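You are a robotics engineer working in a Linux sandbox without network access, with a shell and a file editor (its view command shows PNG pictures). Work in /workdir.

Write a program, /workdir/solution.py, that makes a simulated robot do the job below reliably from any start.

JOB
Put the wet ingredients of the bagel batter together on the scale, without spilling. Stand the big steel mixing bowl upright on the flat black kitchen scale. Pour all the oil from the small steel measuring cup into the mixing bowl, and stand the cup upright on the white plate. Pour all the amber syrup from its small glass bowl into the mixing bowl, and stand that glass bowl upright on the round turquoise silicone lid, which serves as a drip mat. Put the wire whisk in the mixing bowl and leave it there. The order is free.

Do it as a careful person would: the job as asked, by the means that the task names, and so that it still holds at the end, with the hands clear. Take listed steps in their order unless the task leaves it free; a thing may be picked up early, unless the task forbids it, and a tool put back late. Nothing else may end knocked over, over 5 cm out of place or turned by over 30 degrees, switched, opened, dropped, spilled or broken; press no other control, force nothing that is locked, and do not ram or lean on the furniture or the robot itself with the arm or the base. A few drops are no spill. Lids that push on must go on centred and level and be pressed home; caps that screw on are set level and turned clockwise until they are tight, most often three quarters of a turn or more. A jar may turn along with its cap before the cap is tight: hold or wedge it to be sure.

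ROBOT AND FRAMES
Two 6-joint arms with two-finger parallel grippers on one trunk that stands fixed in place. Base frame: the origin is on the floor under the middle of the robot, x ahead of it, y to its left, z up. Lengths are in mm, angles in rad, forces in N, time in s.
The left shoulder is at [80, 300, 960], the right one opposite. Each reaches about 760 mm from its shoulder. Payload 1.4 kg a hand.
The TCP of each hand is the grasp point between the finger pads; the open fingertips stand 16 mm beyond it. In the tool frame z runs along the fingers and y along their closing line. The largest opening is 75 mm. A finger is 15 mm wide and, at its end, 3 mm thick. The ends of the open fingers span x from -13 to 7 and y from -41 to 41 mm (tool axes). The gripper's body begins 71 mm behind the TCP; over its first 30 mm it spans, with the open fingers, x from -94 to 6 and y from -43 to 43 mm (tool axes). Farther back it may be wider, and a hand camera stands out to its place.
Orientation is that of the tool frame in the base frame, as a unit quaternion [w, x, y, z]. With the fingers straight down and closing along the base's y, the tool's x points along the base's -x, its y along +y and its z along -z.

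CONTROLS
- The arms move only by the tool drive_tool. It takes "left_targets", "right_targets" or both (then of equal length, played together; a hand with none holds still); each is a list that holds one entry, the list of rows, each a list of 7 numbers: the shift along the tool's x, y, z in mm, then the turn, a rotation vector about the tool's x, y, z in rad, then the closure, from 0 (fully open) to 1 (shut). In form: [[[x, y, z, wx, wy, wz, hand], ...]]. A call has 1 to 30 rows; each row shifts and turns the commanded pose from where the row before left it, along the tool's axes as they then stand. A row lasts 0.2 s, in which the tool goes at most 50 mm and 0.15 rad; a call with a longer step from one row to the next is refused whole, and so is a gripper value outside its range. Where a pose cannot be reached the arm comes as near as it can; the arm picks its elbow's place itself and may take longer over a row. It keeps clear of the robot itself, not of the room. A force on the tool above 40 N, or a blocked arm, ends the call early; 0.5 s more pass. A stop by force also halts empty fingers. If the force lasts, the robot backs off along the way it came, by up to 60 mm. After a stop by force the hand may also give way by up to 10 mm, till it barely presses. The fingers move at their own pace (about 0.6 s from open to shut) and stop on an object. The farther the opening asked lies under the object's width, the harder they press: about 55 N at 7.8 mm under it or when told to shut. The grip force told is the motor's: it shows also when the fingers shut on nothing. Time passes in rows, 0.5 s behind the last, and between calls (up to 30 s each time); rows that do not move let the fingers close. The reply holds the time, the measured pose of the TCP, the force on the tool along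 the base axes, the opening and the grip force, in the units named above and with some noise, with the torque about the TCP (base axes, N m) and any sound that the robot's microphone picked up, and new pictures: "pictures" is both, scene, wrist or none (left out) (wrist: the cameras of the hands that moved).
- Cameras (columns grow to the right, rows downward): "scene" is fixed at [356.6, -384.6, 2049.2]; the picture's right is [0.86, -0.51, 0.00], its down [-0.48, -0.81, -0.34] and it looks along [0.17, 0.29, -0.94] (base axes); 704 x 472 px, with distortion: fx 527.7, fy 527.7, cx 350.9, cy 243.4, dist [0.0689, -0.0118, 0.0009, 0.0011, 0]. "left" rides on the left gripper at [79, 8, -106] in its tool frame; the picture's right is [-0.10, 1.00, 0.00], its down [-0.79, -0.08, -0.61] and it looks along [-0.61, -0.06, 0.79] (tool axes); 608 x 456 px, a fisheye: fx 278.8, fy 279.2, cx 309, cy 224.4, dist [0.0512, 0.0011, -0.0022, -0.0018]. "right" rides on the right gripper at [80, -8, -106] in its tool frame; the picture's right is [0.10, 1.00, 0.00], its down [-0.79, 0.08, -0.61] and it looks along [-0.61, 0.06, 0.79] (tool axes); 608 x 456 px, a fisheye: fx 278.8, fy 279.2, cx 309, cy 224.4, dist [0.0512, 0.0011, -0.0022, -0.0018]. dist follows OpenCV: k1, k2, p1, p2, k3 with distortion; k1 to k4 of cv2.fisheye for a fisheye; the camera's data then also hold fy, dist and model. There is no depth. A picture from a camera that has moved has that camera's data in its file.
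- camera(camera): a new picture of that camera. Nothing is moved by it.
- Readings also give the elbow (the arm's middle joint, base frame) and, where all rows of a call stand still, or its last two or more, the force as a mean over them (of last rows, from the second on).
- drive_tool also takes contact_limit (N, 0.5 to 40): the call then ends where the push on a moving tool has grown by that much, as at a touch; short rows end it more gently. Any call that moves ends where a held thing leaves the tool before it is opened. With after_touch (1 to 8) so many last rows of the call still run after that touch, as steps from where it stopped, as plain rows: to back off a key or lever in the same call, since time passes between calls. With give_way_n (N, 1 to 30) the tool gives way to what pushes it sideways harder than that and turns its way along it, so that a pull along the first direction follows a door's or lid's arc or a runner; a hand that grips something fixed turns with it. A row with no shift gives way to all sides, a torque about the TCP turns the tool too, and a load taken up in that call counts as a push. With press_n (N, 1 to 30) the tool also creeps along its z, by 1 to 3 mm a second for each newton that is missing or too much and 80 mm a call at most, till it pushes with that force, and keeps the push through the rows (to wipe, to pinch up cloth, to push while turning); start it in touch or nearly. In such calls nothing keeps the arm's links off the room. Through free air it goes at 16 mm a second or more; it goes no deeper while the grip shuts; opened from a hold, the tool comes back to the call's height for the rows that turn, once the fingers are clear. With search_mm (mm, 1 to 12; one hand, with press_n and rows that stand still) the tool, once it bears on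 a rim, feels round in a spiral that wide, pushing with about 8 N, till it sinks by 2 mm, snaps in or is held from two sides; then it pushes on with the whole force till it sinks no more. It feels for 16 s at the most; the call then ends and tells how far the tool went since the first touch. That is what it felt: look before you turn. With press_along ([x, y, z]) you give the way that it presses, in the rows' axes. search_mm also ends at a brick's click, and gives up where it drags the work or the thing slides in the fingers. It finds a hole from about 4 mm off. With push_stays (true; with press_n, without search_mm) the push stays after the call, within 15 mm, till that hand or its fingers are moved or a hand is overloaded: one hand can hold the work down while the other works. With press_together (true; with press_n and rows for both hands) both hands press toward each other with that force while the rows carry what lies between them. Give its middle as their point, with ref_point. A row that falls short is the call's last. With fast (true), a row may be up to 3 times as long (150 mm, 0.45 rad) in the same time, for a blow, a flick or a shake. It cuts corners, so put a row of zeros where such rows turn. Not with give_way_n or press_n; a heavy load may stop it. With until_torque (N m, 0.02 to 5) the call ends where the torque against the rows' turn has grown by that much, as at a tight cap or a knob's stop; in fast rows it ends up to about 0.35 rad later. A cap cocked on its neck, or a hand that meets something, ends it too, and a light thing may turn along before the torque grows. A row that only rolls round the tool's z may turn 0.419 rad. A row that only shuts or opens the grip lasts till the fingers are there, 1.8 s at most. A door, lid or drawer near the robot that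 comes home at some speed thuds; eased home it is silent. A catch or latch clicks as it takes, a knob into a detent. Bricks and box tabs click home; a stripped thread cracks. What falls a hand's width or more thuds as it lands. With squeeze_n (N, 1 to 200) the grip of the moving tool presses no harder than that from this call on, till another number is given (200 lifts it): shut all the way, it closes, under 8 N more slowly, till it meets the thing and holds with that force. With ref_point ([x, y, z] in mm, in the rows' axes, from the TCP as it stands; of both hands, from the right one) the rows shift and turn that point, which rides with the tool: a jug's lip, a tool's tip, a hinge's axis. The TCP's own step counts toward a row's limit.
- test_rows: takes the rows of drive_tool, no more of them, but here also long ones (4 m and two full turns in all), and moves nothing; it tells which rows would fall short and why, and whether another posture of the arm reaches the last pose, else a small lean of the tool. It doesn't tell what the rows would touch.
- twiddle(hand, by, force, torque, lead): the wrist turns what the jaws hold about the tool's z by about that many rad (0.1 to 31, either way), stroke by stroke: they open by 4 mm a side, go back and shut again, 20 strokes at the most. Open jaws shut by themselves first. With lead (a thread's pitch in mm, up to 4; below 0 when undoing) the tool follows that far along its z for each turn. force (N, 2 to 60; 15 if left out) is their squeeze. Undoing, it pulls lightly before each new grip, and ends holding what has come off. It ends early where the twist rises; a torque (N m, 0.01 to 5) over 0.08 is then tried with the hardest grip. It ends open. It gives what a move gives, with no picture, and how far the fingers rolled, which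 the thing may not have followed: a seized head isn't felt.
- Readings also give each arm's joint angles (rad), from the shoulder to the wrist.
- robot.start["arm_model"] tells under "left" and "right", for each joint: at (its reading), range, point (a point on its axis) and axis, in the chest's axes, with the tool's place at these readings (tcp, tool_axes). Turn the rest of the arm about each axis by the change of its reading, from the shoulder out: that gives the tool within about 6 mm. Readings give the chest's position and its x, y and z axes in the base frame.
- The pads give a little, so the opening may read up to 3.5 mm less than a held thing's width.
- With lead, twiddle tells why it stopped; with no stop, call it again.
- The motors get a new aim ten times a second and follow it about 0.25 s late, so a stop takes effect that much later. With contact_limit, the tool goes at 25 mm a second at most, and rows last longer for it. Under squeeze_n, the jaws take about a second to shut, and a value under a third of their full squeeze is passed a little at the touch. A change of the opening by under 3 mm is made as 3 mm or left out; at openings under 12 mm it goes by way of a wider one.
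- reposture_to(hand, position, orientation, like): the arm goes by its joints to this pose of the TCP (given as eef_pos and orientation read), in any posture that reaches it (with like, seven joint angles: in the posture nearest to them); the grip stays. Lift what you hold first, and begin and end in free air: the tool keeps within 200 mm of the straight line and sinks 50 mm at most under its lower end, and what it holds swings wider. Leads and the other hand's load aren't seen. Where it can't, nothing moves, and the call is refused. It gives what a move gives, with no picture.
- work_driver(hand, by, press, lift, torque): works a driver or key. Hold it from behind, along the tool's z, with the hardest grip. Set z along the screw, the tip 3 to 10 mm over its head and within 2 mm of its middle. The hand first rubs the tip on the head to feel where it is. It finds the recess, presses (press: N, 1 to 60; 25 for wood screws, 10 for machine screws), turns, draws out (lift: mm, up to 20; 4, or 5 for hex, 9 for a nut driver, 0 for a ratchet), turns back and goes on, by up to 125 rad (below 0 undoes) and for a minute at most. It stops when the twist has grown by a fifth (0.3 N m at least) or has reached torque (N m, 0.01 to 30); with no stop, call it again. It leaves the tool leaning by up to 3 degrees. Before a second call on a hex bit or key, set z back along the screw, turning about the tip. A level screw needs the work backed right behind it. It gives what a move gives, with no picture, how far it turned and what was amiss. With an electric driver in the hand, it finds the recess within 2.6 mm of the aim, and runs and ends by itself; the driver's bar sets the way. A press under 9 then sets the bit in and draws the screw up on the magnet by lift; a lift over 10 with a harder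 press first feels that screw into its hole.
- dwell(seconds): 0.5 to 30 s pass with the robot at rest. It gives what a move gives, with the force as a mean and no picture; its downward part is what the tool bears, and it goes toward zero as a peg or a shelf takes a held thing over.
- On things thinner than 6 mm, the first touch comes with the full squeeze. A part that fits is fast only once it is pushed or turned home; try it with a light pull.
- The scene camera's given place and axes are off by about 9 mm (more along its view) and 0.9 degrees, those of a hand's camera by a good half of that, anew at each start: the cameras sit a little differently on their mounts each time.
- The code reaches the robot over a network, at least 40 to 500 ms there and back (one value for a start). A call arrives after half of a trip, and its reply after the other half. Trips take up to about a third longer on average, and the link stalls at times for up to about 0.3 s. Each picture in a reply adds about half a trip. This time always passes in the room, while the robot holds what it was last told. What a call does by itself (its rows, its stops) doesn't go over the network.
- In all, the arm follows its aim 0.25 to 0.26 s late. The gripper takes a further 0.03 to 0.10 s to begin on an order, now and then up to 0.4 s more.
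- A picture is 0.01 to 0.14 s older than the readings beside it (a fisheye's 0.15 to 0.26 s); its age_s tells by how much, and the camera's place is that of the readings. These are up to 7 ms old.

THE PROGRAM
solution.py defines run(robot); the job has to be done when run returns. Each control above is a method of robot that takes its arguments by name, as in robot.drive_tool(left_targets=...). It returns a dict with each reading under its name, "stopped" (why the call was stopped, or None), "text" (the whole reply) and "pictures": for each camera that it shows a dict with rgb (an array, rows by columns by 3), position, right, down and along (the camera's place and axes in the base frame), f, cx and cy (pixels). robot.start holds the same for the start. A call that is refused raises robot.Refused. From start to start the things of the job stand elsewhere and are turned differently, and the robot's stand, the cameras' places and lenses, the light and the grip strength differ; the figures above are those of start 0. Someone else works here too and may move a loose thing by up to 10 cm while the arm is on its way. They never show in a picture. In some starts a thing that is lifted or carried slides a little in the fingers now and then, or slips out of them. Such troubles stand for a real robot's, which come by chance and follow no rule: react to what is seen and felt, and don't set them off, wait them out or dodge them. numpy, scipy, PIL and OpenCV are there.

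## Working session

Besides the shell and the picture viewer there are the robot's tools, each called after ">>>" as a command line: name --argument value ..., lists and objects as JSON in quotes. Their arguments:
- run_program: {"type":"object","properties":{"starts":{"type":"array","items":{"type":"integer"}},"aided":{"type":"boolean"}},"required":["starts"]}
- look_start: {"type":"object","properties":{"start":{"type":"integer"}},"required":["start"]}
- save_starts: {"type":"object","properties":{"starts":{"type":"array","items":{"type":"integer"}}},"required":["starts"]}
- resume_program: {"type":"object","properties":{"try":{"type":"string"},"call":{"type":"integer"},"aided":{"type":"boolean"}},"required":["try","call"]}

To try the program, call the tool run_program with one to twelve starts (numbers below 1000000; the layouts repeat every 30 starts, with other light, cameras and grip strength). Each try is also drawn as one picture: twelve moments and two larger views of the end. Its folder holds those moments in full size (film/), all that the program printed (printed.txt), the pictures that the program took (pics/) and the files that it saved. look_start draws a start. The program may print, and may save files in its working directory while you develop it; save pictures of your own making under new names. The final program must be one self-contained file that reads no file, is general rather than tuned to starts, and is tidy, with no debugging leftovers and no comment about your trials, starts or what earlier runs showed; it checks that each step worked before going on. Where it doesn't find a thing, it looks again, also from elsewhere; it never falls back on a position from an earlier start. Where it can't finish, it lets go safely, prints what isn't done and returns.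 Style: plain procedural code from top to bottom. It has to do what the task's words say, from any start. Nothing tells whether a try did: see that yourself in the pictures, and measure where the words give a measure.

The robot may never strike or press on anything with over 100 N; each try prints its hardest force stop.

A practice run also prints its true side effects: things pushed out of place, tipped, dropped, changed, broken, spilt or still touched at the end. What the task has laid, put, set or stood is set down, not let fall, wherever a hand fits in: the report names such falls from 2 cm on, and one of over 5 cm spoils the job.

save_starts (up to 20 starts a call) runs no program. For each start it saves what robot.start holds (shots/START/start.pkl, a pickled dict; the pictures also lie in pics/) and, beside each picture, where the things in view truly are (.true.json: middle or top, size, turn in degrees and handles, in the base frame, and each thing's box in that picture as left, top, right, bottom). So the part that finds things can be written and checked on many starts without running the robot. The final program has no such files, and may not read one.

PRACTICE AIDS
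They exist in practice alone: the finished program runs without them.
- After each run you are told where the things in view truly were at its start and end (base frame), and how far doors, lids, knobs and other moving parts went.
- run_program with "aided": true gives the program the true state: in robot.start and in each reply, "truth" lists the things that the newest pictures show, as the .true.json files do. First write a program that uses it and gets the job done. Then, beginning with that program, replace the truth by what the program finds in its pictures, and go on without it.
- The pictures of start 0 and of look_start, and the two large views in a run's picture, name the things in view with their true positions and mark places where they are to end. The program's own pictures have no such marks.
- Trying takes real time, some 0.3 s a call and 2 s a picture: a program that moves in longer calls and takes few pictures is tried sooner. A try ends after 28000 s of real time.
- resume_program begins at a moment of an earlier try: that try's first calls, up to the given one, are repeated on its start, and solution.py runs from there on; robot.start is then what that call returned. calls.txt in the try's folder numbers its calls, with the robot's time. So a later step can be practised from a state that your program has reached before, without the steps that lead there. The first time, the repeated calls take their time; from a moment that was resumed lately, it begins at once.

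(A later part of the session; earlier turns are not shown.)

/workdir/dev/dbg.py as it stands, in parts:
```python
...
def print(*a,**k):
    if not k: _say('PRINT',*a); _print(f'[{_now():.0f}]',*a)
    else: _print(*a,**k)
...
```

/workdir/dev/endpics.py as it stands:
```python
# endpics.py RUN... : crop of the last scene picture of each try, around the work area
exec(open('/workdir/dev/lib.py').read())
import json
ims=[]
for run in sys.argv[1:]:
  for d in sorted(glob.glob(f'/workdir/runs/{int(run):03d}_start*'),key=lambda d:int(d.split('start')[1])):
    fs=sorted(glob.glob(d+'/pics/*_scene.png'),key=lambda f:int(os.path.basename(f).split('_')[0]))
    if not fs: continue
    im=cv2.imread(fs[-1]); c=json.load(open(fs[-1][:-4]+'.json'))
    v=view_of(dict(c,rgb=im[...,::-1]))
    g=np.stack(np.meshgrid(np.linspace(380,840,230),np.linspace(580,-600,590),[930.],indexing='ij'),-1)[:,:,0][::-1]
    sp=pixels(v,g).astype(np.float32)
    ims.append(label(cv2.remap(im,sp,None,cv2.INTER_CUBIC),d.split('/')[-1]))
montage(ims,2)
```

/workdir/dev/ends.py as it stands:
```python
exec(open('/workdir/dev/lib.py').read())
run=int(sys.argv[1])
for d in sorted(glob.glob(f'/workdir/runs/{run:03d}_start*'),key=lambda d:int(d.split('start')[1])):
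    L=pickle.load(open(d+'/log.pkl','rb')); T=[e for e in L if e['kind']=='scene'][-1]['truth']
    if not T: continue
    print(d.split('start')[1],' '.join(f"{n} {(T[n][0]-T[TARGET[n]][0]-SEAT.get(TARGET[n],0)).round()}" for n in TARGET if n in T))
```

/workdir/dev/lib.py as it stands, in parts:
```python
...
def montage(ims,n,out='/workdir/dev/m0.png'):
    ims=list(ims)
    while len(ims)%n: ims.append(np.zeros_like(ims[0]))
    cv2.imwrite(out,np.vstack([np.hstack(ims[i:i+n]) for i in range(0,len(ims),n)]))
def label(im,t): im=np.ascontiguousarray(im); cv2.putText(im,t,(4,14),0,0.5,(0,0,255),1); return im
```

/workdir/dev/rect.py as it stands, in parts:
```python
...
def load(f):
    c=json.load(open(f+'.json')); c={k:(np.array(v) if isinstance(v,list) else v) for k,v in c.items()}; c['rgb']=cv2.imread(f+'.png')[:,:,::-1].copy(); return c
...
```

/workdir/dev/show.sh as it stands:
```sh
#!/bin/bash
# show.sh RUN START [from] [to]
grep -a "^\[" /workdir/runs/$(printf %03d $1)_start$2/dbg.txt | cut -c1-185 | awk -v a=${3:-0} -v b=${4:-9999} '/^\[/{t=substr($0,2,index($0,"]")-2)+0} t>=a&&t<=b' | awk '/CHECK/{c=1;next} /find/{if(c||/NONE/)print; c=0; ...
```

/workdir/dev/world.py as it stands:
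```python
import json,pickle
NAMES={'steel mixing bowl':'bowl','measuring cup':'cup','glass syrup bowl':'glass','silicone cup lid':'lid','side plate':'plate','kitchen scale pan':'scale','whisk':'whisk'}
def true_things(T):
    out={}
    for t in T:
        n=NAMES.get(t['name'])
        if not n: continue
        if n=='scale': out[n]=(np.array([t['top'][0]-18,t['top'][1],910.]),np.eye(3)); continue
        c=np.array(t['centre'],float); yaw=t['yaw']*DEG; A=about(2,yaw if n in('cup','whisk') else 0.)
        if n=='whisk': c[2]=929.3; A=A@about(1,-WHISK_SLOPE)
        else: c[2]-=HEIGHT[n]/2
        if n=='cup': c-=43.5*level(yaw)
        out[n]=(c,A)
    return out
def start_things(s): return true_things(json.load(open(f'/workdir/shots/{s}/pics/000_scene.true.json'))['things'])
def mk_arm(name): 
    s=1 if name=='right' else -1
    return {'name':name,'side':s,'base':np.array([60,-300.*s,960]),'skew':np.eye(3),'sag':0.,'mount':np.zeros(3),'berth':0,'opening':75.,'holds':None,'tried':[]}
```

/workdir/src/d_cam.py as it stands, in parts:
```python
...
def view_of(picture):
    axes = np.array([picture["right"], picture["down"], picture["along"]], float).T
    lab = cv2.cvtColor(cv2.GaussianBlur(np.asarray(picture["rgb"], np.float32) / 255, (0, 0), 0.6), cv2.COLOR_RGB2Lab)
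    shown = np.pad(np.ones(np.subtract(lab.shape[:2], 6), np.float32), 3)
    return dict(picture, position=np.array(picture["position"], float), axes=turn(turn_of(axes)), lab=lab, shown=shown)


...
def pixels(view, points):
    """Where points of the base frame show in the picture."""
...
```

>>> run_program --starts '[253,254,255,256,257,258,259,260,261,262,263,264]' --aided true

```text
start 253: the program ran to its end; ended at 589 s after 192 calls; force stops 0; side effects: none; picture: runs/048_start253/film.png
truly, at the start (base frame, mm): steel mixing bowl middle [512.0, -244.0, 972.0], turned 90.0 degrees; kitchen scale pan top [628.0, 40.0, 928.0], turned -90.0 degrees; measuring cup middle [732.0, 260.0, 936.0], turned 0.0 degrees; side plate middle [538.0, 332.0, 920.0], turned -90.0 degrees; glass syrup bowl middle [717.0, -110.0, 935.0], turned -101.0 degrees; silicone cup lid middle [729.0, -273.0, 920.0], turned 171.0 degrees; whisk middle [440.0, 50.0, 937.0], turned 90.0 degrees; baking unit top drawer middle [609.0, 350.0, 723.0], slid to 0.0 (shut 0.0, open 380.0); bowl cupboard drawer middle [609.0, -275.0, 734.0], slid to 0.0 (shut 0.0, open 380.0); kitchen scale tare button middle [524.0, -15.0, 929.0], slid to -0.0 (shut 0.0, open 2.0); kitchen scale middle [610.0, 40.0, 919.0], turned -90.0 degrees
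truly, at the end (base frame, mm): steel mixing bowl middle [642.0, 45.0, 990.0], turned 67.0 degrees; kitchen scale pan top [628.0, 40.0, 928.0], turned -90.0 degrees; measuring cup middle [568.0, 304.0, 942.0], turned -42.0 degrees; side plate middle [538.0, 332.0, 920.0], turned -90.0 degrees; glass syrup bowl middle [729.0, -275.0, 955.0], turned -126.0 degrees; silicone cup lid middle [729.0, -273.0, 920.0], turned 171.0 degrees; whisk middle [618.0, -10.0, 1024.0], turned 48.0 degrees
truly, parts that move: baking unit top drawer slides from 0 (shut) to 380 (open) mm: 0 at the start, 0 to 0 on the way, 0 at the end; bowl cupboard drawer slides from 0 (shut) to 380 (open) mm: 0 at the start, 0 to 0 on the way, 0 at the end; kitchen scale tare button slides from 0 (shut) to 2 (open) mm: -0 at the start, -0 to -0 on the way, -0 at the end
[588] All four steps are done.

start 254: the program ran to its end; ended at 602 s after 193 calls; force stops 0; side effects: none; picture: runs/048_start254/film.png
truly, at the start (base frame, mm): steel mixing bowl middle [510.0, -320.0, 972.0], turned -90.0 degrees; kitchen scale pan top [628.0, -60.0, 928.0], turned -90.0 degrees; measuring cup middle [732.0, 160.0, 936.0], turned 0.0 degrees; side plate middle [477.0, 322.0, 920.0], turned 76.0 degrees; glass syrup bowl middle [723.0, -257.0, 935.0], turned -20.0 degrees; silicone cup lid middle [708.0, -388.0, 920.0], turned -1.0 degrees; whisk middle [440.0, -50.0, 937.0], turned 90.0 degrees; baking unit top drawer middle [609.0, 250.0, 723.0], slid to 0.0 (shut 0.0, open 380.0)
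truly, at the end (base frame, mm): steel mixing bowl middle [635.0, -61.0, 990.0], turned -65.0 degrees; kitchen scale pan top [628.0, -60.0, 928.0], turned -90.0 degrees; measuring cup middle [518.0, 311.0, 942.0], turned -18.0 degrees; side plate middle [477.0, 322.0, 920.0], turned 77.0 degrees; glass syrup bowl middle [708.0, -392.0, 955.0], turned -40.0 degrees; silicone cup lid middle [709.0, -388.0, 920.0], turned -1.0 degrees; whisk middle [627.0, -118.0, 1024.0], turned 91.0 degrees
truly, parts that move: baking unit top drawer slides from 0 (shut) to 380 (open) mm: 0 at the start, 0 to 0 on the way, 0 at the end; kitchen scale tare button slides from 0 (shut) to 2 (open) mm: -0 at the start, -0 to -0 on the way, -0 at the end; bowl cupboard drawer slides from 0 (shut) to 380 (open) mm: 0 at the start, 0 to 0 on the way, 0 at the end
[601] All four steps are done.

start 255: the program ran to its end; ended at 527 s after 181 calls; force stops 0; side effects: none; picture: runs/048_start255/film.png
truly, at the start (base frame, mm): steel mixing bowl middle [488.0, -287.0, 972.0], turned -170.0 degrees; kitchen scale pan top [628.0, 40.0, 928.0], turned -90.0 degrees; measuring cup middle [732.0, 260.0, 936.0], turned 0.0 degrees; side plate middle [504.0, 365.0, 920.0], turned 9.0 degrees; glass syrup bowl middle [725.0, -119.0, 935.0], turned -37.0 degrees; silicone cup lid middle [720.0, -250.0, 920.0], turned -90.0 degrees; whisk middle [440.0, 50.0, 937.0], turned 90.0 degrees; kitchen scale tare button middle [524.0, -15.0, 929.0], slid to -0.0 (shut 0.0, open 2.0); kitchen scale middle [610.0, 40.0, 919.0], turned -90.0 degrees; baking unit top drawer middle [609.0, 350.0, 723.0], slid to 0.0 (shut 0.0, open 380.0)
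truly, at the end (base frame, mm): steel mixing bowl middle [637.0, 50.0, 990.0], turned -104.0 degrees; kitchen scale pan top [628.0, 40.0, 928.0], turned -90.0 degrees; measuring cup middle [539.0, 358.0, 942.0], turned -8.0 degrees; side plate middle [504.0, 365.0, 920.0], turned 9.0 degrees; glass syrup bowl middle [718.0, -256.0, 955.0], turned -36.0 degrees; silicone cup lid middle [720.0, -250.0, 920.0], turned -90.0 degrees; whisk middle [629.0, -4.0, 1024.0], turned 85.0 degrees
truly, parts that move: kitchen scale tare button slides from 0 (shut) to 2 (open) mm: -0 at the start, -0 to -0 on the way, -0 at the end; baking unit top drawer slides from 0 (shut) to 380 (open) mm: 0 at the start, 0 to 0 on the way, 0 at the end; bowl cupboard drawer slides from 0 (shut) to 380 (open) mm: 0 at the start, 0 to 0 on the way, 0 at the end
[527] All four steps are done.

start 256: the program ran to its end; ended at 534 s after 184 calls; force stops 0; side effects: none; picture: runs/048_start256/film.png
truly, at the start (base frame, mm): steel mixing bowl middle [510.0, -170.0, 972.0], turned -90.0 degrees; kitchen scale pan top [628.0, 90.0, 928.0], turned -90.0 degrees; measuring cup middle [732.0, 310.0, 936.0], turned 0.0 degrees; side plate middle [492.0, 416.0, 920.0], turned 59.0 degrees; glass syrup bowl middle [700.0, -90.0, 935.0], turned -90.0 degrees; silicone cup lid middle [725.0, -270.0, 920.0], turned -179.0 degrees; whisk middle [440.0, 100.0, 937.0], turned 90.0 degrees; kitchen scale tare button middle [524.0, 35.0, 929.0], slid to -0.0 (shut 0.0, open 2.0); baking unit top drawer middle [609.0, 400.0, 723.0], slid to 0.0 (shut 0.0, open 380.0); kitchen scale middle [610.0, 90.0, 919.0], turned -90.0 degrees; bowl cupboard drawer middle [609.0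, -225.0, 734.0], slid to 0.0 (shut 0.0, open 380.0)
truly, at the end (base frame, mm): steel mixing bowl middle [624.0, 94.0, 990.0], turned -75.0 degrees; kitchen scale pan top [628.0, 90.0, 928.0], turned -90.0 degrees; measuring cup middle [531.0, 406.0, 942.0], turned -9.0 degrees; side plate middle [492.0, 416.0, 920.0], turned 59.0 degrees; glass syrup bowl middle [713.0, -275.0, 955.0], turned -93.0 degrees; silicone cup lid middle [725.0, -270.0, 920.0], turned -179.0 degrees; whisk middle [600.0, 43.0, 1024.0], turned 54.0 degrees
truly, parts that move: kitchen scale tare button slides from 0 (shut) to 2 (open) mm: -0 at the start, -0 to -0 on the way, -0 at the end; baking unit top drawer slides from 0 (shut) to 380 (open) mm: 0 at the start, 0 to 0 on the way, 0 at the end; bowl cupboard drawer slides from 0 (shut) to 380 (open) mm: 0 at the start, 0 to 0 on the way, 0 at the end
[534] All four steps are done.

start 257: the program ran to its end; ended at 580 s after 193 calls; force stops 0; side effects: none; picture: runs/048_start257/film.png
truly, at the start (base frame, mm): steel mixing bowl middle [479.0, -290.0, 972.0], turned -93.0 degrees; kitchen scale pan top [628.0, 40.0, 928.0], turned -90.0 degrees; measuring cup middle [732.0, 260.0, 936.0], turned 0.0 degrees; side plate middle [476.0, 347.0, 920.0], turned 7.0 degrees; glass syrup bowl middle [751.0, -107.0, 935.0], turned 8.0 degrees; silicone cup lid middle [710.0, -268.0, 920.0], turned -52.0 degrees; whisk middle [416.0, 31.0, 937.0], turned -88.0 degrees; kitchen scale tare button middle [524.0, -15.0, 929.0], slid to -0.0 (shut 0.0, open 2.0); kitchen scale middle [610.0, 40.0, 919.0], turned -90.0 degrees; baking unit top drawer middle [609.0, 350.0, 723.0], slid to 0.0 (shut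 0.0, open 380.0)
truly, at the end (base frame, mm): steel mixing bowl middle [631.0, 45.0, 990.0], turned -89.0 degrees; kitchen scale pan top [628.0, 40.0, 928.0], turned -90.0 degrees; measuring cup middle [524.0, 345.0, 942.0], turned -6.0 degrees; side plate middle [476.0, 347.0, 920.0], turned 7.0 degrees; glass syrup bowl middle [706.0, -267.0, 955.0], turned 4.0 degrees; silicone cup lid middle [712.0, -268.0, 920.0], turned -52.0 degrees; whisk middle [588.0, 11.0, 1024.0], turned 40.0 degrees
truly, parts that move: kitchen scale tare button slides from 0 (shut) to 2 (open) mm: -0 at the start, -0 to -0 on the way, -0 at the end; baking unit top drawer slides from 0 (shut) to 380 (open) mm: 0 at the start, 0 to 0 on the way, 0 at the end; bowl cupboard drawer slides from 0 (shut) to 380 (open) mm: 0 at the start, 0 to 0 on the way, 0 at the end
[580] All four steps are done.

start 258: the program ran to its end; ended at 544 s after 188 calls; force stops 0; side effects: none; picture: runs/048_start258/film.png
truly, at the start (base frame, mm): steel mixing bowl middle [510.0, -270.0, 972.0], turned -90.0 degrees; kitchen scale pan top [628.0, -10.0, 928.0], turned -90.0 degrees; measuring cup middle [732.0, 210.0, 936.0], turned 0.0 degrees; side plate middle [483.0, 293.0, 920.0], turned -30.0 degrees; glass syrup bowl middle [732.0, -169.0, 935.0], turned -84.0 degrees; silicone cup lid middle [720.0, -300.0, 920.0], turned -90.0 degrees; whisk middle [440.0, 0.0, 937.0], turned 90.0 degrees; baking unit top drawer middle [609.0, 300.0, 723.0], slid to 0.0 (shut 0.0, open 380.0); kitchen scale tare button middle [524.0, -65.0, 929.0], slid to -0.0 (shut 0.0, open 2.0); kitchen scale middle [610.0, -10.0, 919.0], turned -90.0 degrees
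truly, at the end (base frame, mm): steel mixing bowl middle [643.0, -14.0, 990.0], turned -37.0 degrees; kitchen scale pan top [628.0, -10.0, 928.0], turned -90.0 degrees; measuring cup middle [511.0, 266.0, 942.0], turned -49.0 degrees; side plate middle [483.0, 293.0, 920.0], turned -30.0 degrees; glass syrup bowl middle [719.0, -300.0, 955.0], turned -101.0 degrees; silicone cup lid middle [721.0, -300.0, 920.0], turned -90.0 degrees; whisk middle [627.0, -70.0, 1024.0], turned 87.0 degrees
truly, parts that move: baking unit top drawer slides from 0 (shut) to 380 (open) mm: 0 at the start, 0 to 0 on the way, 0 at the end; kitchen scale tare button slides from 0 (shut) to 2 (open) mm: -0 at the start, -0 to -0 on the way, -0 at the end
[544] All four steps are done.

start 259: the program ran to its end; ended at 594 s after 186 calls; force stops 0; side effects: none; picture: runs/048_start259/film.png
truly, at the start (base frame, mm): steel mixing bowl middle [502.0, -414.0, 972.0], turned 164.0 degrees; kitchen scale pan top [628.0, -60.0, 928.0], turned -90.0 degrees; measuring cup middle [732.0, 160.0, 936.0], turned 0.0 degrees; side plate middle [473.0, 290.0, 920.0], turned -107.0 degrees; glass syrup bowl middle [705.0, -206.0, 935.0], turned 1.0 degrees; silicone cup lid middle [720.0, -350.0, 920.0], turned -90.0 degrees; whisk middle [440.0, -50.0, 937.0], turned 90.0 degrees; baking unit top drawer middle [609.0, 250.0, 723.0], slid to 0.0 (shut 0.0, open 380.0); bowl cupboard drawer middle [609.0, -375.0, 734.0], slid to 0.0 (shut 0.0, open 380.0)
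truly, at the end (base frame, mm): steel mixing bowl middle [637.0, -58.0, 990.0], turned -102.0 degrees; kitchen scale pan top [628.0, -60.0, 928.0], turned -90.0 degrees; measuring cup middle [516.0, 279.0, 942.0], turned -14.0 degrees; side plate middle [473.0, 290.0, 920.0], turned -107.0 degrees; glass syrup bowl middle [716.0, -353.0, 955.0], turned -29.0 degrees; silicone cup lid middle [721.0, -350.0, 920.0], turned -90.0 degrees; whisk middle [632.0, -112.0, 1024.0], turned 90.0 degrees
truly, parts that move: baking unit top drawer slides from 0 (shut) to 380 (open) mm: 0 at the start, 0 to 0 on the way, 0 at the end; bowl cupboard drawer slides from 0 (shut) to 380 (open) mm: 0 at the start, 0 to 0 on the way, 0 at the end; kitchen scale tare button slides from 0 (shut) to 2 (open) mm: -0 at the start, -0 to -0 on the way, -0 at the end
[593] All four steps are done.

start 260: the program ran to its end; ended at 606 s after 190 calls; force stops 0; side effects: none; picture: runs/048_start260/film.png
truly, at the start (base frame, mm): steel mixing bowl middle [510.0, -120.0, 972.0], turned -90.0 degrees; kitchen scale pan top [628.0, 140.0, 928.0], turned -90.0 degrees; measuring cup middle [732.0, 360.0, 936.0], turned 0.0 degrees; side plate middle [498.0, 456.0, 920.0], turned -14.0 degrees; glass syrup bowl middle [713.0, -17.0, 935.0], turned 86.0 degrees; silicone cup lid middle [729.0, -222.0, 920.0], turned -91.0 degrees; whisk middle [440.0, 150.0, 937.0], turned 90.0 degrees; kitchen scale tare button middle [524.0, 85.0, 929.0], slid to -0.0 (shut 0.0, open 2.0); kitchen scale middle [610.0, 140.0, 919.0], turned -90.0 degrees; bowl cupboard drawer middle [609.0, -175.0, 734.0], slid to 0.0 (shut 0.0, open 380.0); baking unit top drawer middle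 [609.0, 450.0, 723.0], slid to 0.0 (shut 0.0, open 380.0)
truly, at the end (base frame, mm): steel mixing bowl middle [629.0, 139.0, 990.0], turned -61.0 degrees; kitchen scale pan top [628.0, 140.0, 928.0], turned -90.0 degrees; measuring cup middle [529.0, 445.0, 942.0], turned -10.0 degrees; side plate middle [498.0, 456.0, 920.0], turned -14.0 degrees; glass syrup bowl middle [720.0, -226.0, 955.0], turned 87.0 degrees; silicone cup lid middle [731.0, -222.0, 920.0], turned -91.0 degrees; whisk middle [602.0, 91.0, 1024.0], turned 59.0 degrees
truly, parts that move: kitchen scale tare button slides from 0 (shut) to 2 (open) mm: -0 at the start, -0 to -0 on the way, -0 at the end; bowl cupboard drawer slides from 0 (shut) to 380 (open) mm: 0 at the start, 0 to 0 on the way, 0 at the end; baking unit top drawer slides from 0 (shut) to 380 (open) mm: 0 at the start, 0 to 0 on the way, 0 at the end
[606] All four steps are done.

start 261: the program ran to its end; ended at 544 s after 179 calls; force stops 0; side effects: none; picture: runs/048_start261/film.png
truly, at the start (base frame, mm): steel mixing bowl middle [510.0, -220.0, 972.0], turned -90.0 degrees; kitchen scale pan top [628.0, 40.0, 928.0], turned -90.0 degrees; measuring cup middle [732.0, 260.0, 936.0], turned 0.0 degrees; side plate middle [494.0, 351.0, 920.0], turned -18.0 degrees; glass syrup bowl middle [740.0, -109.0, 935.0], turned 12.0 degrees; silicone cup lid middle [726.0, -246.0, 920.0], turned 0.0 degrees; whisk middle [440.0, 50.0, 937.0], turned 90.0 degrees; baking unit top drawer middle [609.0, 350.0, 723.0], slid to 0.0 (shut 0.0, open 380.0); bowl cupboard drawer middle [609.0, -275.0, 734.0], slid to 0.0 (shut 0.0, open 380.0); kitchen scale tare button middle [524.0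, -15.0, 929.0], slid to -0.0 (shut 0.0, open 2.0); kitchen scale middle [610.0, 40.0, 919.0], turned -90.0 degrees
truly, at the end (base frame, mm): steel mixing bowl middle [635.0, 41.0, 990.0], turned -94.0 degrees; kitchen scale pan top [628.0, 40.0, 928.0], turned -90.0 degrees; measuring cup middle [530.0, 336.0, 942.0], turned -23.0 degrees; side plate middle [494.0, 351.0, 920.0], turned -18.0 degrees; glass syrup bowl middle [726.0, -249.0, 955.0], turned 11.0 degrees; silicone cup lid middle [730.0, -246.0, 920.0], turned -1.0 degrees; whisk middle [598.0, -1.0, 1024.0], turned 53.0 degrees
truly, parts that move: baking unit top drawer slides from 0 (shut) to 380 (open) mm: 0 at the start, 0 to 0 on the way, 0 at the end; bowl cupboard drawer slides from 0 (shut) to 380 (open) mm: 0 at the start, 0 to 0 on the way, 0 at the end; kitchen scale tare button slides from 0 (shut) to 2 (open) mm: -0 at the start, -0 to -0 on the way, -0 at the end
[544] All four steps are done.

start 262: the program ran to its end; ended at 573 s after 197 calls; force stops 0; side effects: none; picture: runs/048_start262/film.png
truly, at the start (base frame, mm): steel mixing bowl middle [506.0, -245.0, 972.0], turned -177.0 degrees; kitchen scale pan top [628.0, 40.0, 928.0], turned -90.0 degrees; measuring cup middle [732.0, 260.0, 936.0], turned 0.0 degrees; side plate middle [503.0, 392.0, 920.0], turned 66.0 degrees; glass syrup bowl middle [739.0, -114.0, 935.0], turned 108.0 degrees; silicone cup lid middle [731.0, -313.0, 920.0], turned -4.0 degrees; whisk middle [440.0, 50.0, 937.0], turned 90.0 degrees; baking unit top drawer middle [609.0, 350.0, 723.0], slid to 0.0 (shut 0.0, open 380.0); bowl cupboard drawer middle [609.0, -275.0, 734.0], slid to 0.0 (shut 0.0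, open 380.0); kitchen scale tare button middle [524.0, -15.0, 929.0], slid to -0.0 (shut 0.0, open 2.0); kitchen scale middle [610.0, 40.0, 919.0], turned -90.0 degrees
truly, at the end (base frame, mm): steel mixing bowl middle [638.0, 53.0, 990.0], turned -150.0 degrees; kitchen scale pan top [628.0, 40.0, 928.0], turned -90.0 degrees; measuring cup middle [537.0, 384.0, 942.0], turned -7.0 degrees; side plate middle [503.0, 392.0, 920.0], turned 66.0 degrees; glass syrup bowl middle [732.0, -313.0, 955.0], turned 103.0 degrees; silicone cup lid middle [733.0, -313.0, 920.0], turned -4.0 degrees; whisk middle [606.0, 6.0, 1025.0], turned 43.0 degrees
truly, parts that move: baking unit top drawer slides from 0 (shut) to 380 (open) mm: 0 at the start, 0 to 0 on the way, 0 at the end; bowl cupboard drawer slides from 0 (shut) to 380 (open) mm: 0 at the start, 0 to 0 on the way, 0 at the end; kitchen scale tare button slides from 0 (shut) to 2 (open) mm: -0 at the start, -0 to -0 on the way, -0 at the end
[476] Setback: the whisk does not show where it was
[572] All four steps are done.

start 263: the program ran to its end; ended at 538 s after 186 calls; force stops 0; side effects: none; picture: runs/048_start263/film.png
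truly, at the start (base frame, mm): steel mixing bowl middle [516.0, -244.0, 972.0], turned 92.0 degrees; kitchen scale pan top [628.0, 40.0, 928.0], turned -90.0 degrees; measuring cup middle [732.0, 260.0, 936.0], turned 0.0 degrees; side plate middle [516.0, 347.0, 920.0], turned 6.0 degrees; glass syrup bowl middle [802.0, -112.0, 935.0], turned -23.0 degrees; silicone cup lid middle [727.0, -368.0, 920.0], turned -88.0 degrees; whisk middle [440.0, 50.0, 937.0], turned 90.0 degrees; baking unit top drawer middle [609.0, 350.0, 723.0], slid to 0.0 (shut 0.0, open 380.0); bowl cupboard drawer middle [609.0, -275.0, 734.0], slid to 0.0 (shut 0.0, open 380.0); kitchen scale tare button middle [524.0, -15.0, 929.0], slid to -0.0 (shut 0.0, open 2.0); kitchen scale middle [610.0, 40.0, 919.0], turned -90.0 degrees
truly, at the end (base frame, mm): steel mixing bowl middle [639.0, 36.0, 990.0], turned 142.0 degrees; kitchen scale pan top [628.0, 40.0, 928.0], turned -90.0 degrees; measuring cup middle [549.0, 333.0, 942.0], turned -13.0 degrees; side plate middle [516.0, 347.0, 920.0], turned 6.0 degrees; glass syrup bowl middle [726.0, -371.0, 955.0], turned -37.0 degrees; silicone cup lid middle [728.0, -368.0, 920.0], turned -88.0 degrees; whisk middle [611.0, -12.0, 1024.0], turned 49.0 degrees
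truly, parts that move: baking unit top drawer slides from 0 (shut) to 380 (open) mm: 0 at the start, 0 to 0 on the way, 0 at the end; bowl cupboard drawer slides from 0 (shut) to 380 (open) mm: 0 at the start, 0 to 0 on the way, 0 at the end; kitchen scale tare button slides from 0 (shut) to 2 (open) mm: -0 at the start, -0 to -0 on the way, -0 at the end
[538] All four steps are done.

start 264: the program ran to its end; ended at 673 s after 233 calls; force stops 0; side effects: none; picture: runs/048_start264/film.png
truly, at the start (base frame, mm): steel mixing bowl middle [510.0, -320.0, 972.0], turned -90.0 degrees; kitchen scale pan top [628.0, -60.0, 928.0], turned -90.0 degrees; measuring cup middle [732.0, 160.0, 936.0], turned 0.0 degrees; side plate middle [510.0, 292.0, 920.0], turned 19.0 degrees; glass syrup bowl middle [791.0, -147.0, 935.0], turned -30.0 degrees; silicone cup lid middle [720.0, -350.0, 920.0], turned -90.0 degrees; whisk middle [440.0, -50.0, 937.0], turned 90.0 degrees; baking unit top drawer middle [609.0, 250.0, 723.0], slid to 0.0 (shut 0.0, open 380.0)
truly, at the end (base frame, mm): steel mixing bowl middle [650.0, -58.0, 990.0], turned -99.0 degrees; kitchen scale pan top [628.0, -60.0, 928.0], turned -90.0 degrees; measuring cup middle [526.0, 258.0, 942.0], turned -67.0 degrees; side plate middle [510.0, 292.0, 920.0], turned 19.0 degrees; glass syrup bowl middle [718.0, -351.0, 955.0], turned -57.0 degrees; silicone cup lid middle [721.0, -350.0, 920.0], turned -90.0 degrees; whisk middle [642.0, -113.0, 1023.0], turned 82.0 degrees
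truly, parts that move: baking unit top drawer slides from 0 (shut) to 380 (open) mm: 0 at the start, 0 to 0 on the way, 0 at the end; kitchen scale tare button slides from 0 (shut) to 2 (open) mm: -0 at the start, -0 to -0 on the way, -0 at the end; bowl cupboard drawer slides from 0 (shut) to 380 (open) mm: 0 at the start, 0 to 0 on the way, 0 at the end
[577] Setback: the whisk does not show where it was
[673] All four steps are done.
```

```bash
cd /workdir; wc -l solution.py old/final_v20.py; cat src/*.py | cmp - old/final_v20.py && echo "src == final_v20"; python3 dev/ends.py 48; for s in 262 264; do echo "== $s"; dev/show.sh 48 $s 0 900 | grep -B7 -A3 "PRINT Setback" | cut -c1-200; done
```

```text
  1520 solution.py
  1404 old/final_v20.py
  2924 total
src == final_v20
253 bowl [14.  5. -0.] glass [ 0. -2.  0.] cup [-2.  1. -2.] whisk [-24. -55.   2.]
254 bowl [ 7. -1. -0.] glass [-1. -4.  0.] cup [-0.  2. -2.] whisk [ -8. -57.   2.]
255 bowl [ 9. 10. -0.] glass [-2. -6.  0.] cup [-8. -1. -2.] whisk [ -8. -54.   2.]
256 bowl [-4.  4. -0.] glass [-12.  -5.   0.] cup [-4. -3. -2.] whisk [-24. -51.   2.]
257 bowl [ 3.  5. -0.] glass [-6.  1.  0.] cup [ 5.  3. -2.] whisk [-43. -34.   2.]
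258 bowl [15. -4. -0.] glass [-2.  0.  0.] cup [-1.  6. -2.] whisk [-16. -56.   2.]
259 bowl [ 9.  2. -0.] glass [-5. -3.  0.] cup [ 1. -0. -2.] whisk [ -5. -54.   2.]
260 bowl [ 1. -1. -0.] glass [-11.  -4.   0.] cup [-12.  -3.  -2.] whisk [-27. -48.   2.]
261 bowl [ 7.  1. -0.] glass [-4. -3.  0.] cup [-4.  2. -2.] whisk [-37. -42.   2.]
262 bowl [10. 13. -0.] glass [-1.  0.  0.] cup [-9. -3. -2.] whisk [-32. -47.   2.]
263 bowl [11. -4. -0.] glass [-2. -3.  0.] cup [-9. -4. -2.] whisk [-28. -48.   2.]
264 bowl [22.  2. -0.] glass [-3. -1.  0.] cup [-1.  6. -2.] whisk [ -8. -55.   2.]
== 262
[448.6]   ** TRUE MOVE cup [ -7.  -2. -41.] to [494. 389. 916.] {'yaw': -7.0, 'tilt': 0, : [916.0, 968.0]}
[448.6] TAKE whisk call 152
[448.6] GRIP whisk 22.3 right -1 [-5.  3.  1. -5.]
[469.9]   handle 0.67 shift [18. -5.] err [13. -7.]
[475.1]   settle 1 calls, off [-0.7  0.4 -2.6] 0.4 deg
[475.1]   ** TRUE MOVE whisk [12. 80.  0.] to [452. 130. 929.] {'yaw': 89.0, 'tilt': 0, : [910.0, 963.0]}
[475.9]   handle 0.39 shift [44. -4.] err [-23.   1.]
[475.9] PRINT Setback: the whisk does not show where it was
[483.9] TAKE whisk call 162
[483.9] GRIP whisk 22.6 left -1 [ 9. -5. 25. 19.]
[506.7]   handle 0.66 shift [-23.  -3.] err [-19.  -3.]
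== 264
[548.3]   ** TRUE MOVE cup [ -2.  -8. -48.] to [509. 298. 916.] {'yaw': -67.0, 'tilt': 0, : [916.0, 968.0]}
[548.3] TAKE whisk call 192
[548.3] GRIP whisk 19.5 right -1 [  1.  -2. -37. -40.]
[570.7]   handle 0.66 shift [1. 4.] err [7. 6.]
[576.0]   settle 1 calls, off [-0.5  0.3 -0.6] 0.2 deg
[576.0]   ** TRUE MOVE whisk [ 3. 75.  0.] to [443.  25. 929.] {'yaw': 90.0, 'tilt': 0, : [910.0, 963.0]}
[576.9]   handle 0.40 shift [ 43. -10.] err [-25.  -1.]
[576.9] PRINT Setback: the whisk does not show where it was
[584.7] TAKE whisk call 202
[584.7] GRIP whisk 24.4 right 1 [-17.  -2.  38.  62.]
[609.0]   handle 0.62 shift [0. 2.] err [1. 1.]
```

```bash
cd /workdir; python3 dev/endpics.py 48; cat runs/045_start209/printed.txt runs/046_start220/printed.txt runs/046_start231/printed.txt
```

```text
Setback: the fingers missed the bowl
All four steps are done.
Setback: the whisk does not show where it was
All four steps are done.
Setback: the right arm: stopped in row 11 (right hand): the held thing left the tool; the commanded pose is now the measured one
All four steps are done.
```

View /workdir/dev/m0.png

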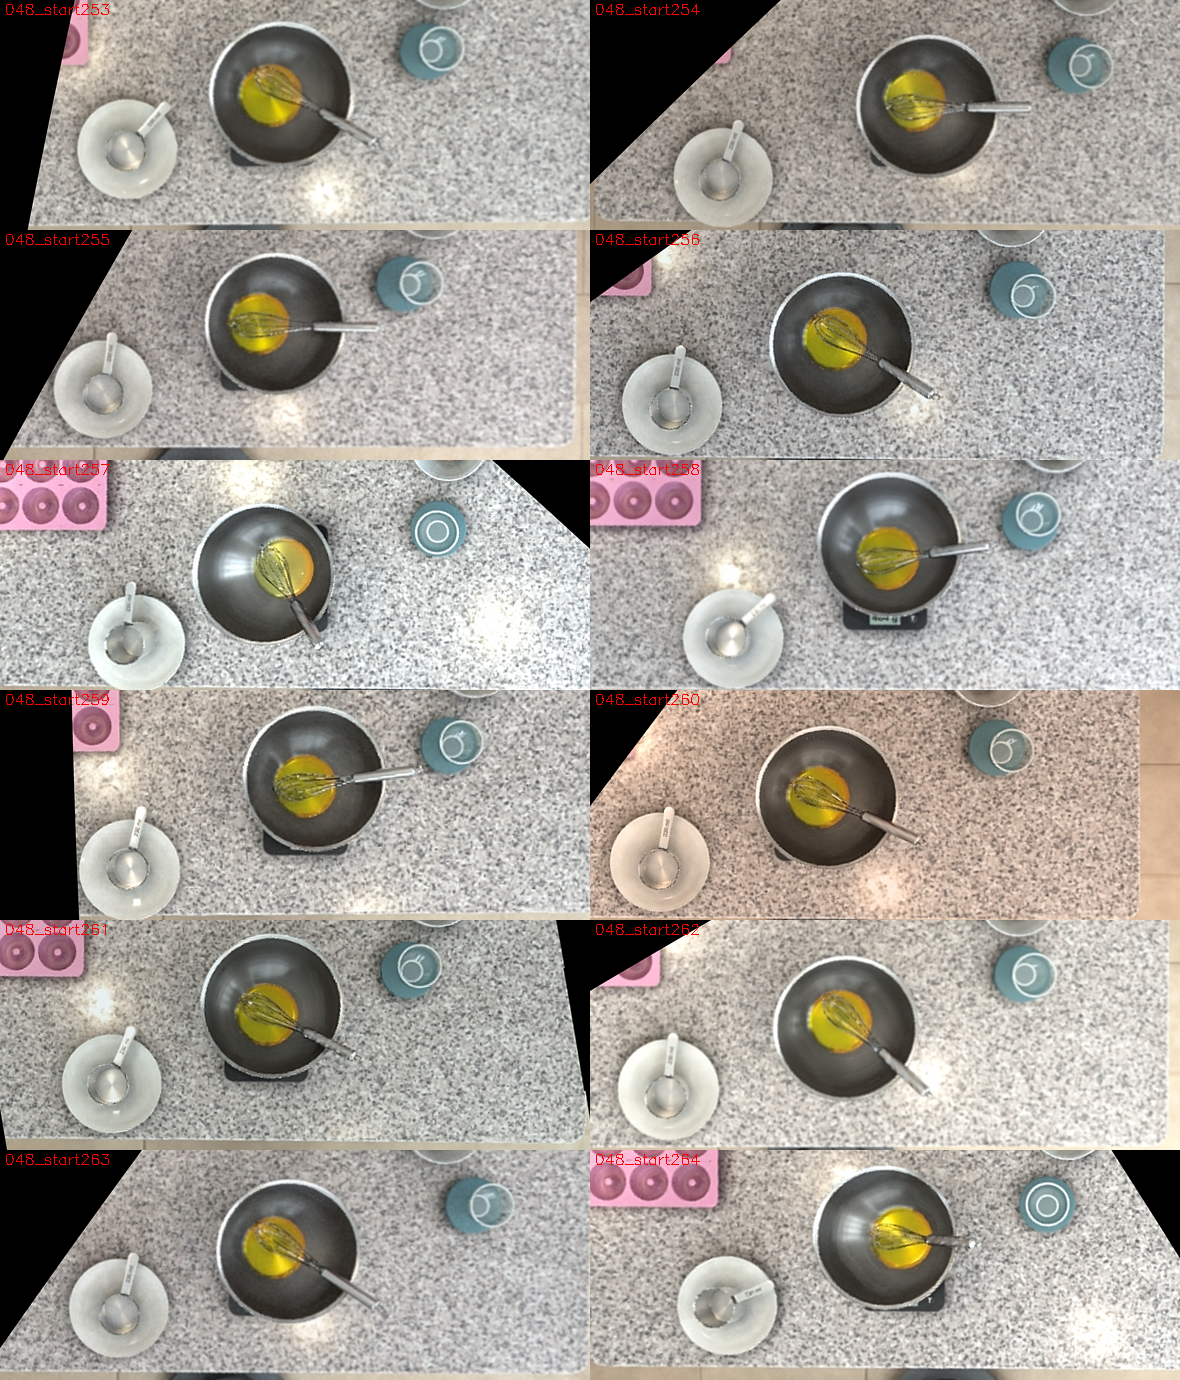

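```bash
cd /workdir; cat > dev/seq.py <<'E'
# seq.py RUN START first last [cam] : crops of the scene pictures (or whole wrist pictures) of a try
exec(open('/workdir/dev/lib.py').read())
import json
run,s,a,b=map(int,sys.argv[1:5]); cam=sys.argv[5] if len(sys.argv)>5 else 'scene'
d=f'/workdir/runs/{run:03d}_start{s}'
fs=[f for f in sorted(glob.glob(d+f'/pics/*_{cam}.png'),key=lambda f:int(os.path.basename(f).split('_')[0])) if a<=int(os.path.basename(f).split('_')[0])<=b]
ims=[]
for f in fs:
    im=cv2.imread(f)
    if cam=='scene':
        v=view_of(dict(json.load(open(f[:-4]+'.json')),rgb=im[...,::-1]))
        g=np.stack(np.meshgrid(np.linspace(340,880,270),np.linspace(580,-600,590),[930.],indexing='ij'),-1)[:,:,0][::-1]
        im=cv2.remap(im,pixels(v,g).astype(np.float32),None,cv2.INTER_CUBIC)
    ims.append(label(im,os.path.basename(f)))
print(len(ims)); montage(ims,2,sys.argv[6] if len(sys.argv)>6 else '/workdir/dev/m0.png')
E
for d in 045_start209 046_start231 046_start220; do echo $d; ls runs/$d/pics | grep png | sed 's/.png//' | tr '\n' ' '; echo; grep -n reposture runs/$d/calls.txt | cut -d: -f2 | tr '\n' ';'; echo; done
```

```text
045_start209
000_left 000_right 000_scene 004_left 010_right 013_scene 016_right 021_right 026_scene 031_scene 032_right 036_scene 049_scene 053_left 058_scene 062_scene 063_right 067_scene 078_right 079_scene 080_scene 083_right 084_scene 097_scene 101_left 105_scene 109_scene 110_right 113_scene 114_right 131_right 132_scene 135_scene 143_scene 145_scene 146_right 147_right 150_scene 151_right 152_right 170_scene 173_left 180_scene 181_left 185_scene 186_left 195_left 196_scene 199_scene 207_scene 209_scene 210_left 211_left 214_scene 215_left 216_left 228_scene 231_left 238_left 241_left 248_left 252_scene 253_left 256_scene 272_scene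 
5 8.5 s reposture_to;10 16.1 s reposture_to;15 40.1 s reposture_to;19 52.8 s reposture_to;37 122.3 s reposture_to;44 148.6 s reposture_to;79 252.0 s reposture_to;86 279.1 s reposture_to;147 461.2 s reposture_to;154 488.6 s reposture_to;203 625.0 s reposture_to;210 652.9 s reposture_to;246 737.2 s reposture_to;
046_start231
000_left 000_right 000_scene 004_left 010_right 013_scene 014_scene 019_scene 020_right 024_scene 038_right 039_scene 040_scene 044_right 045_scene 064_scene 065_scene 069_scene 070_right 074_scene 075_right 085_right 086_scene 089_scene 098_scene 100_scene 101_right 102_right 105_scene 106_right 107_right 122_scene 126_scene 127_left 131_scene 132_left 145_left 146_scene 149_scene 157_scene 159_scene 160_left 161_left 164_scene 165_left 166_left 180_scene 183_right 187_right 193_right 202_scene 205_left 210_left 214_left 218_scene 219_left 222_scene 235_scene 
5 8.8 s reposture_to;10 16.8 s reposture_to;51 133.7 s reposture_to;103 307.6 s reposture_to;157 449.9 s reposture_to;173 493.8 s reposture_to;177 503.2 s reposture_to;209 590.8 s reposture_to;
046_start220
000_left 000_right 000_scene 004_left 010_right 013_scene 014_scene 019_scene 020_right 024_scene 035_right 036_scene 037_scene 042_right 043_scene 058_scene 062_scene 063_right 067_scene 068_right 082_right 083_scene 085_scene 094_scene 096_scene 097_right 098_right 101_scene 102_right 103_right 117_scene 121_scene 122_right 124_scene 133_right 134_scene 135_scene 138_right 139_scene 152_scene 156_scene 157_left 160_scene 161_left 174_left 175_scene 177_scene 185_scene 187_scene 188_left 189_left 193_scene 194_left 195_left 207_scene 210_right 214_right 218_scene 221_right 224_right 231_right 237_scene 238_right 241_scene 253_scene 
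5 9.1 s reposture_to;10 18.4 s reposture_to;46 127.8 s reposture_to;98 295.5 s reposture_to;131 382.2 s reposture_to;183 540.6 s reposture_to;193 579.0 s reposture_to;227 676.7 s reposture_to;
```

```bash
cd /workdir; python3 dev/seq.py 45 209 13 97 scene /workdir/dev/m0.png; python3 dev/seq.py 46 231 180 235 scene /workdir/dev/m1.png; python3 dev/seq.py 46 220 207 253 scene /workdir/dev/m2.png
```

```text
12
5
5
```

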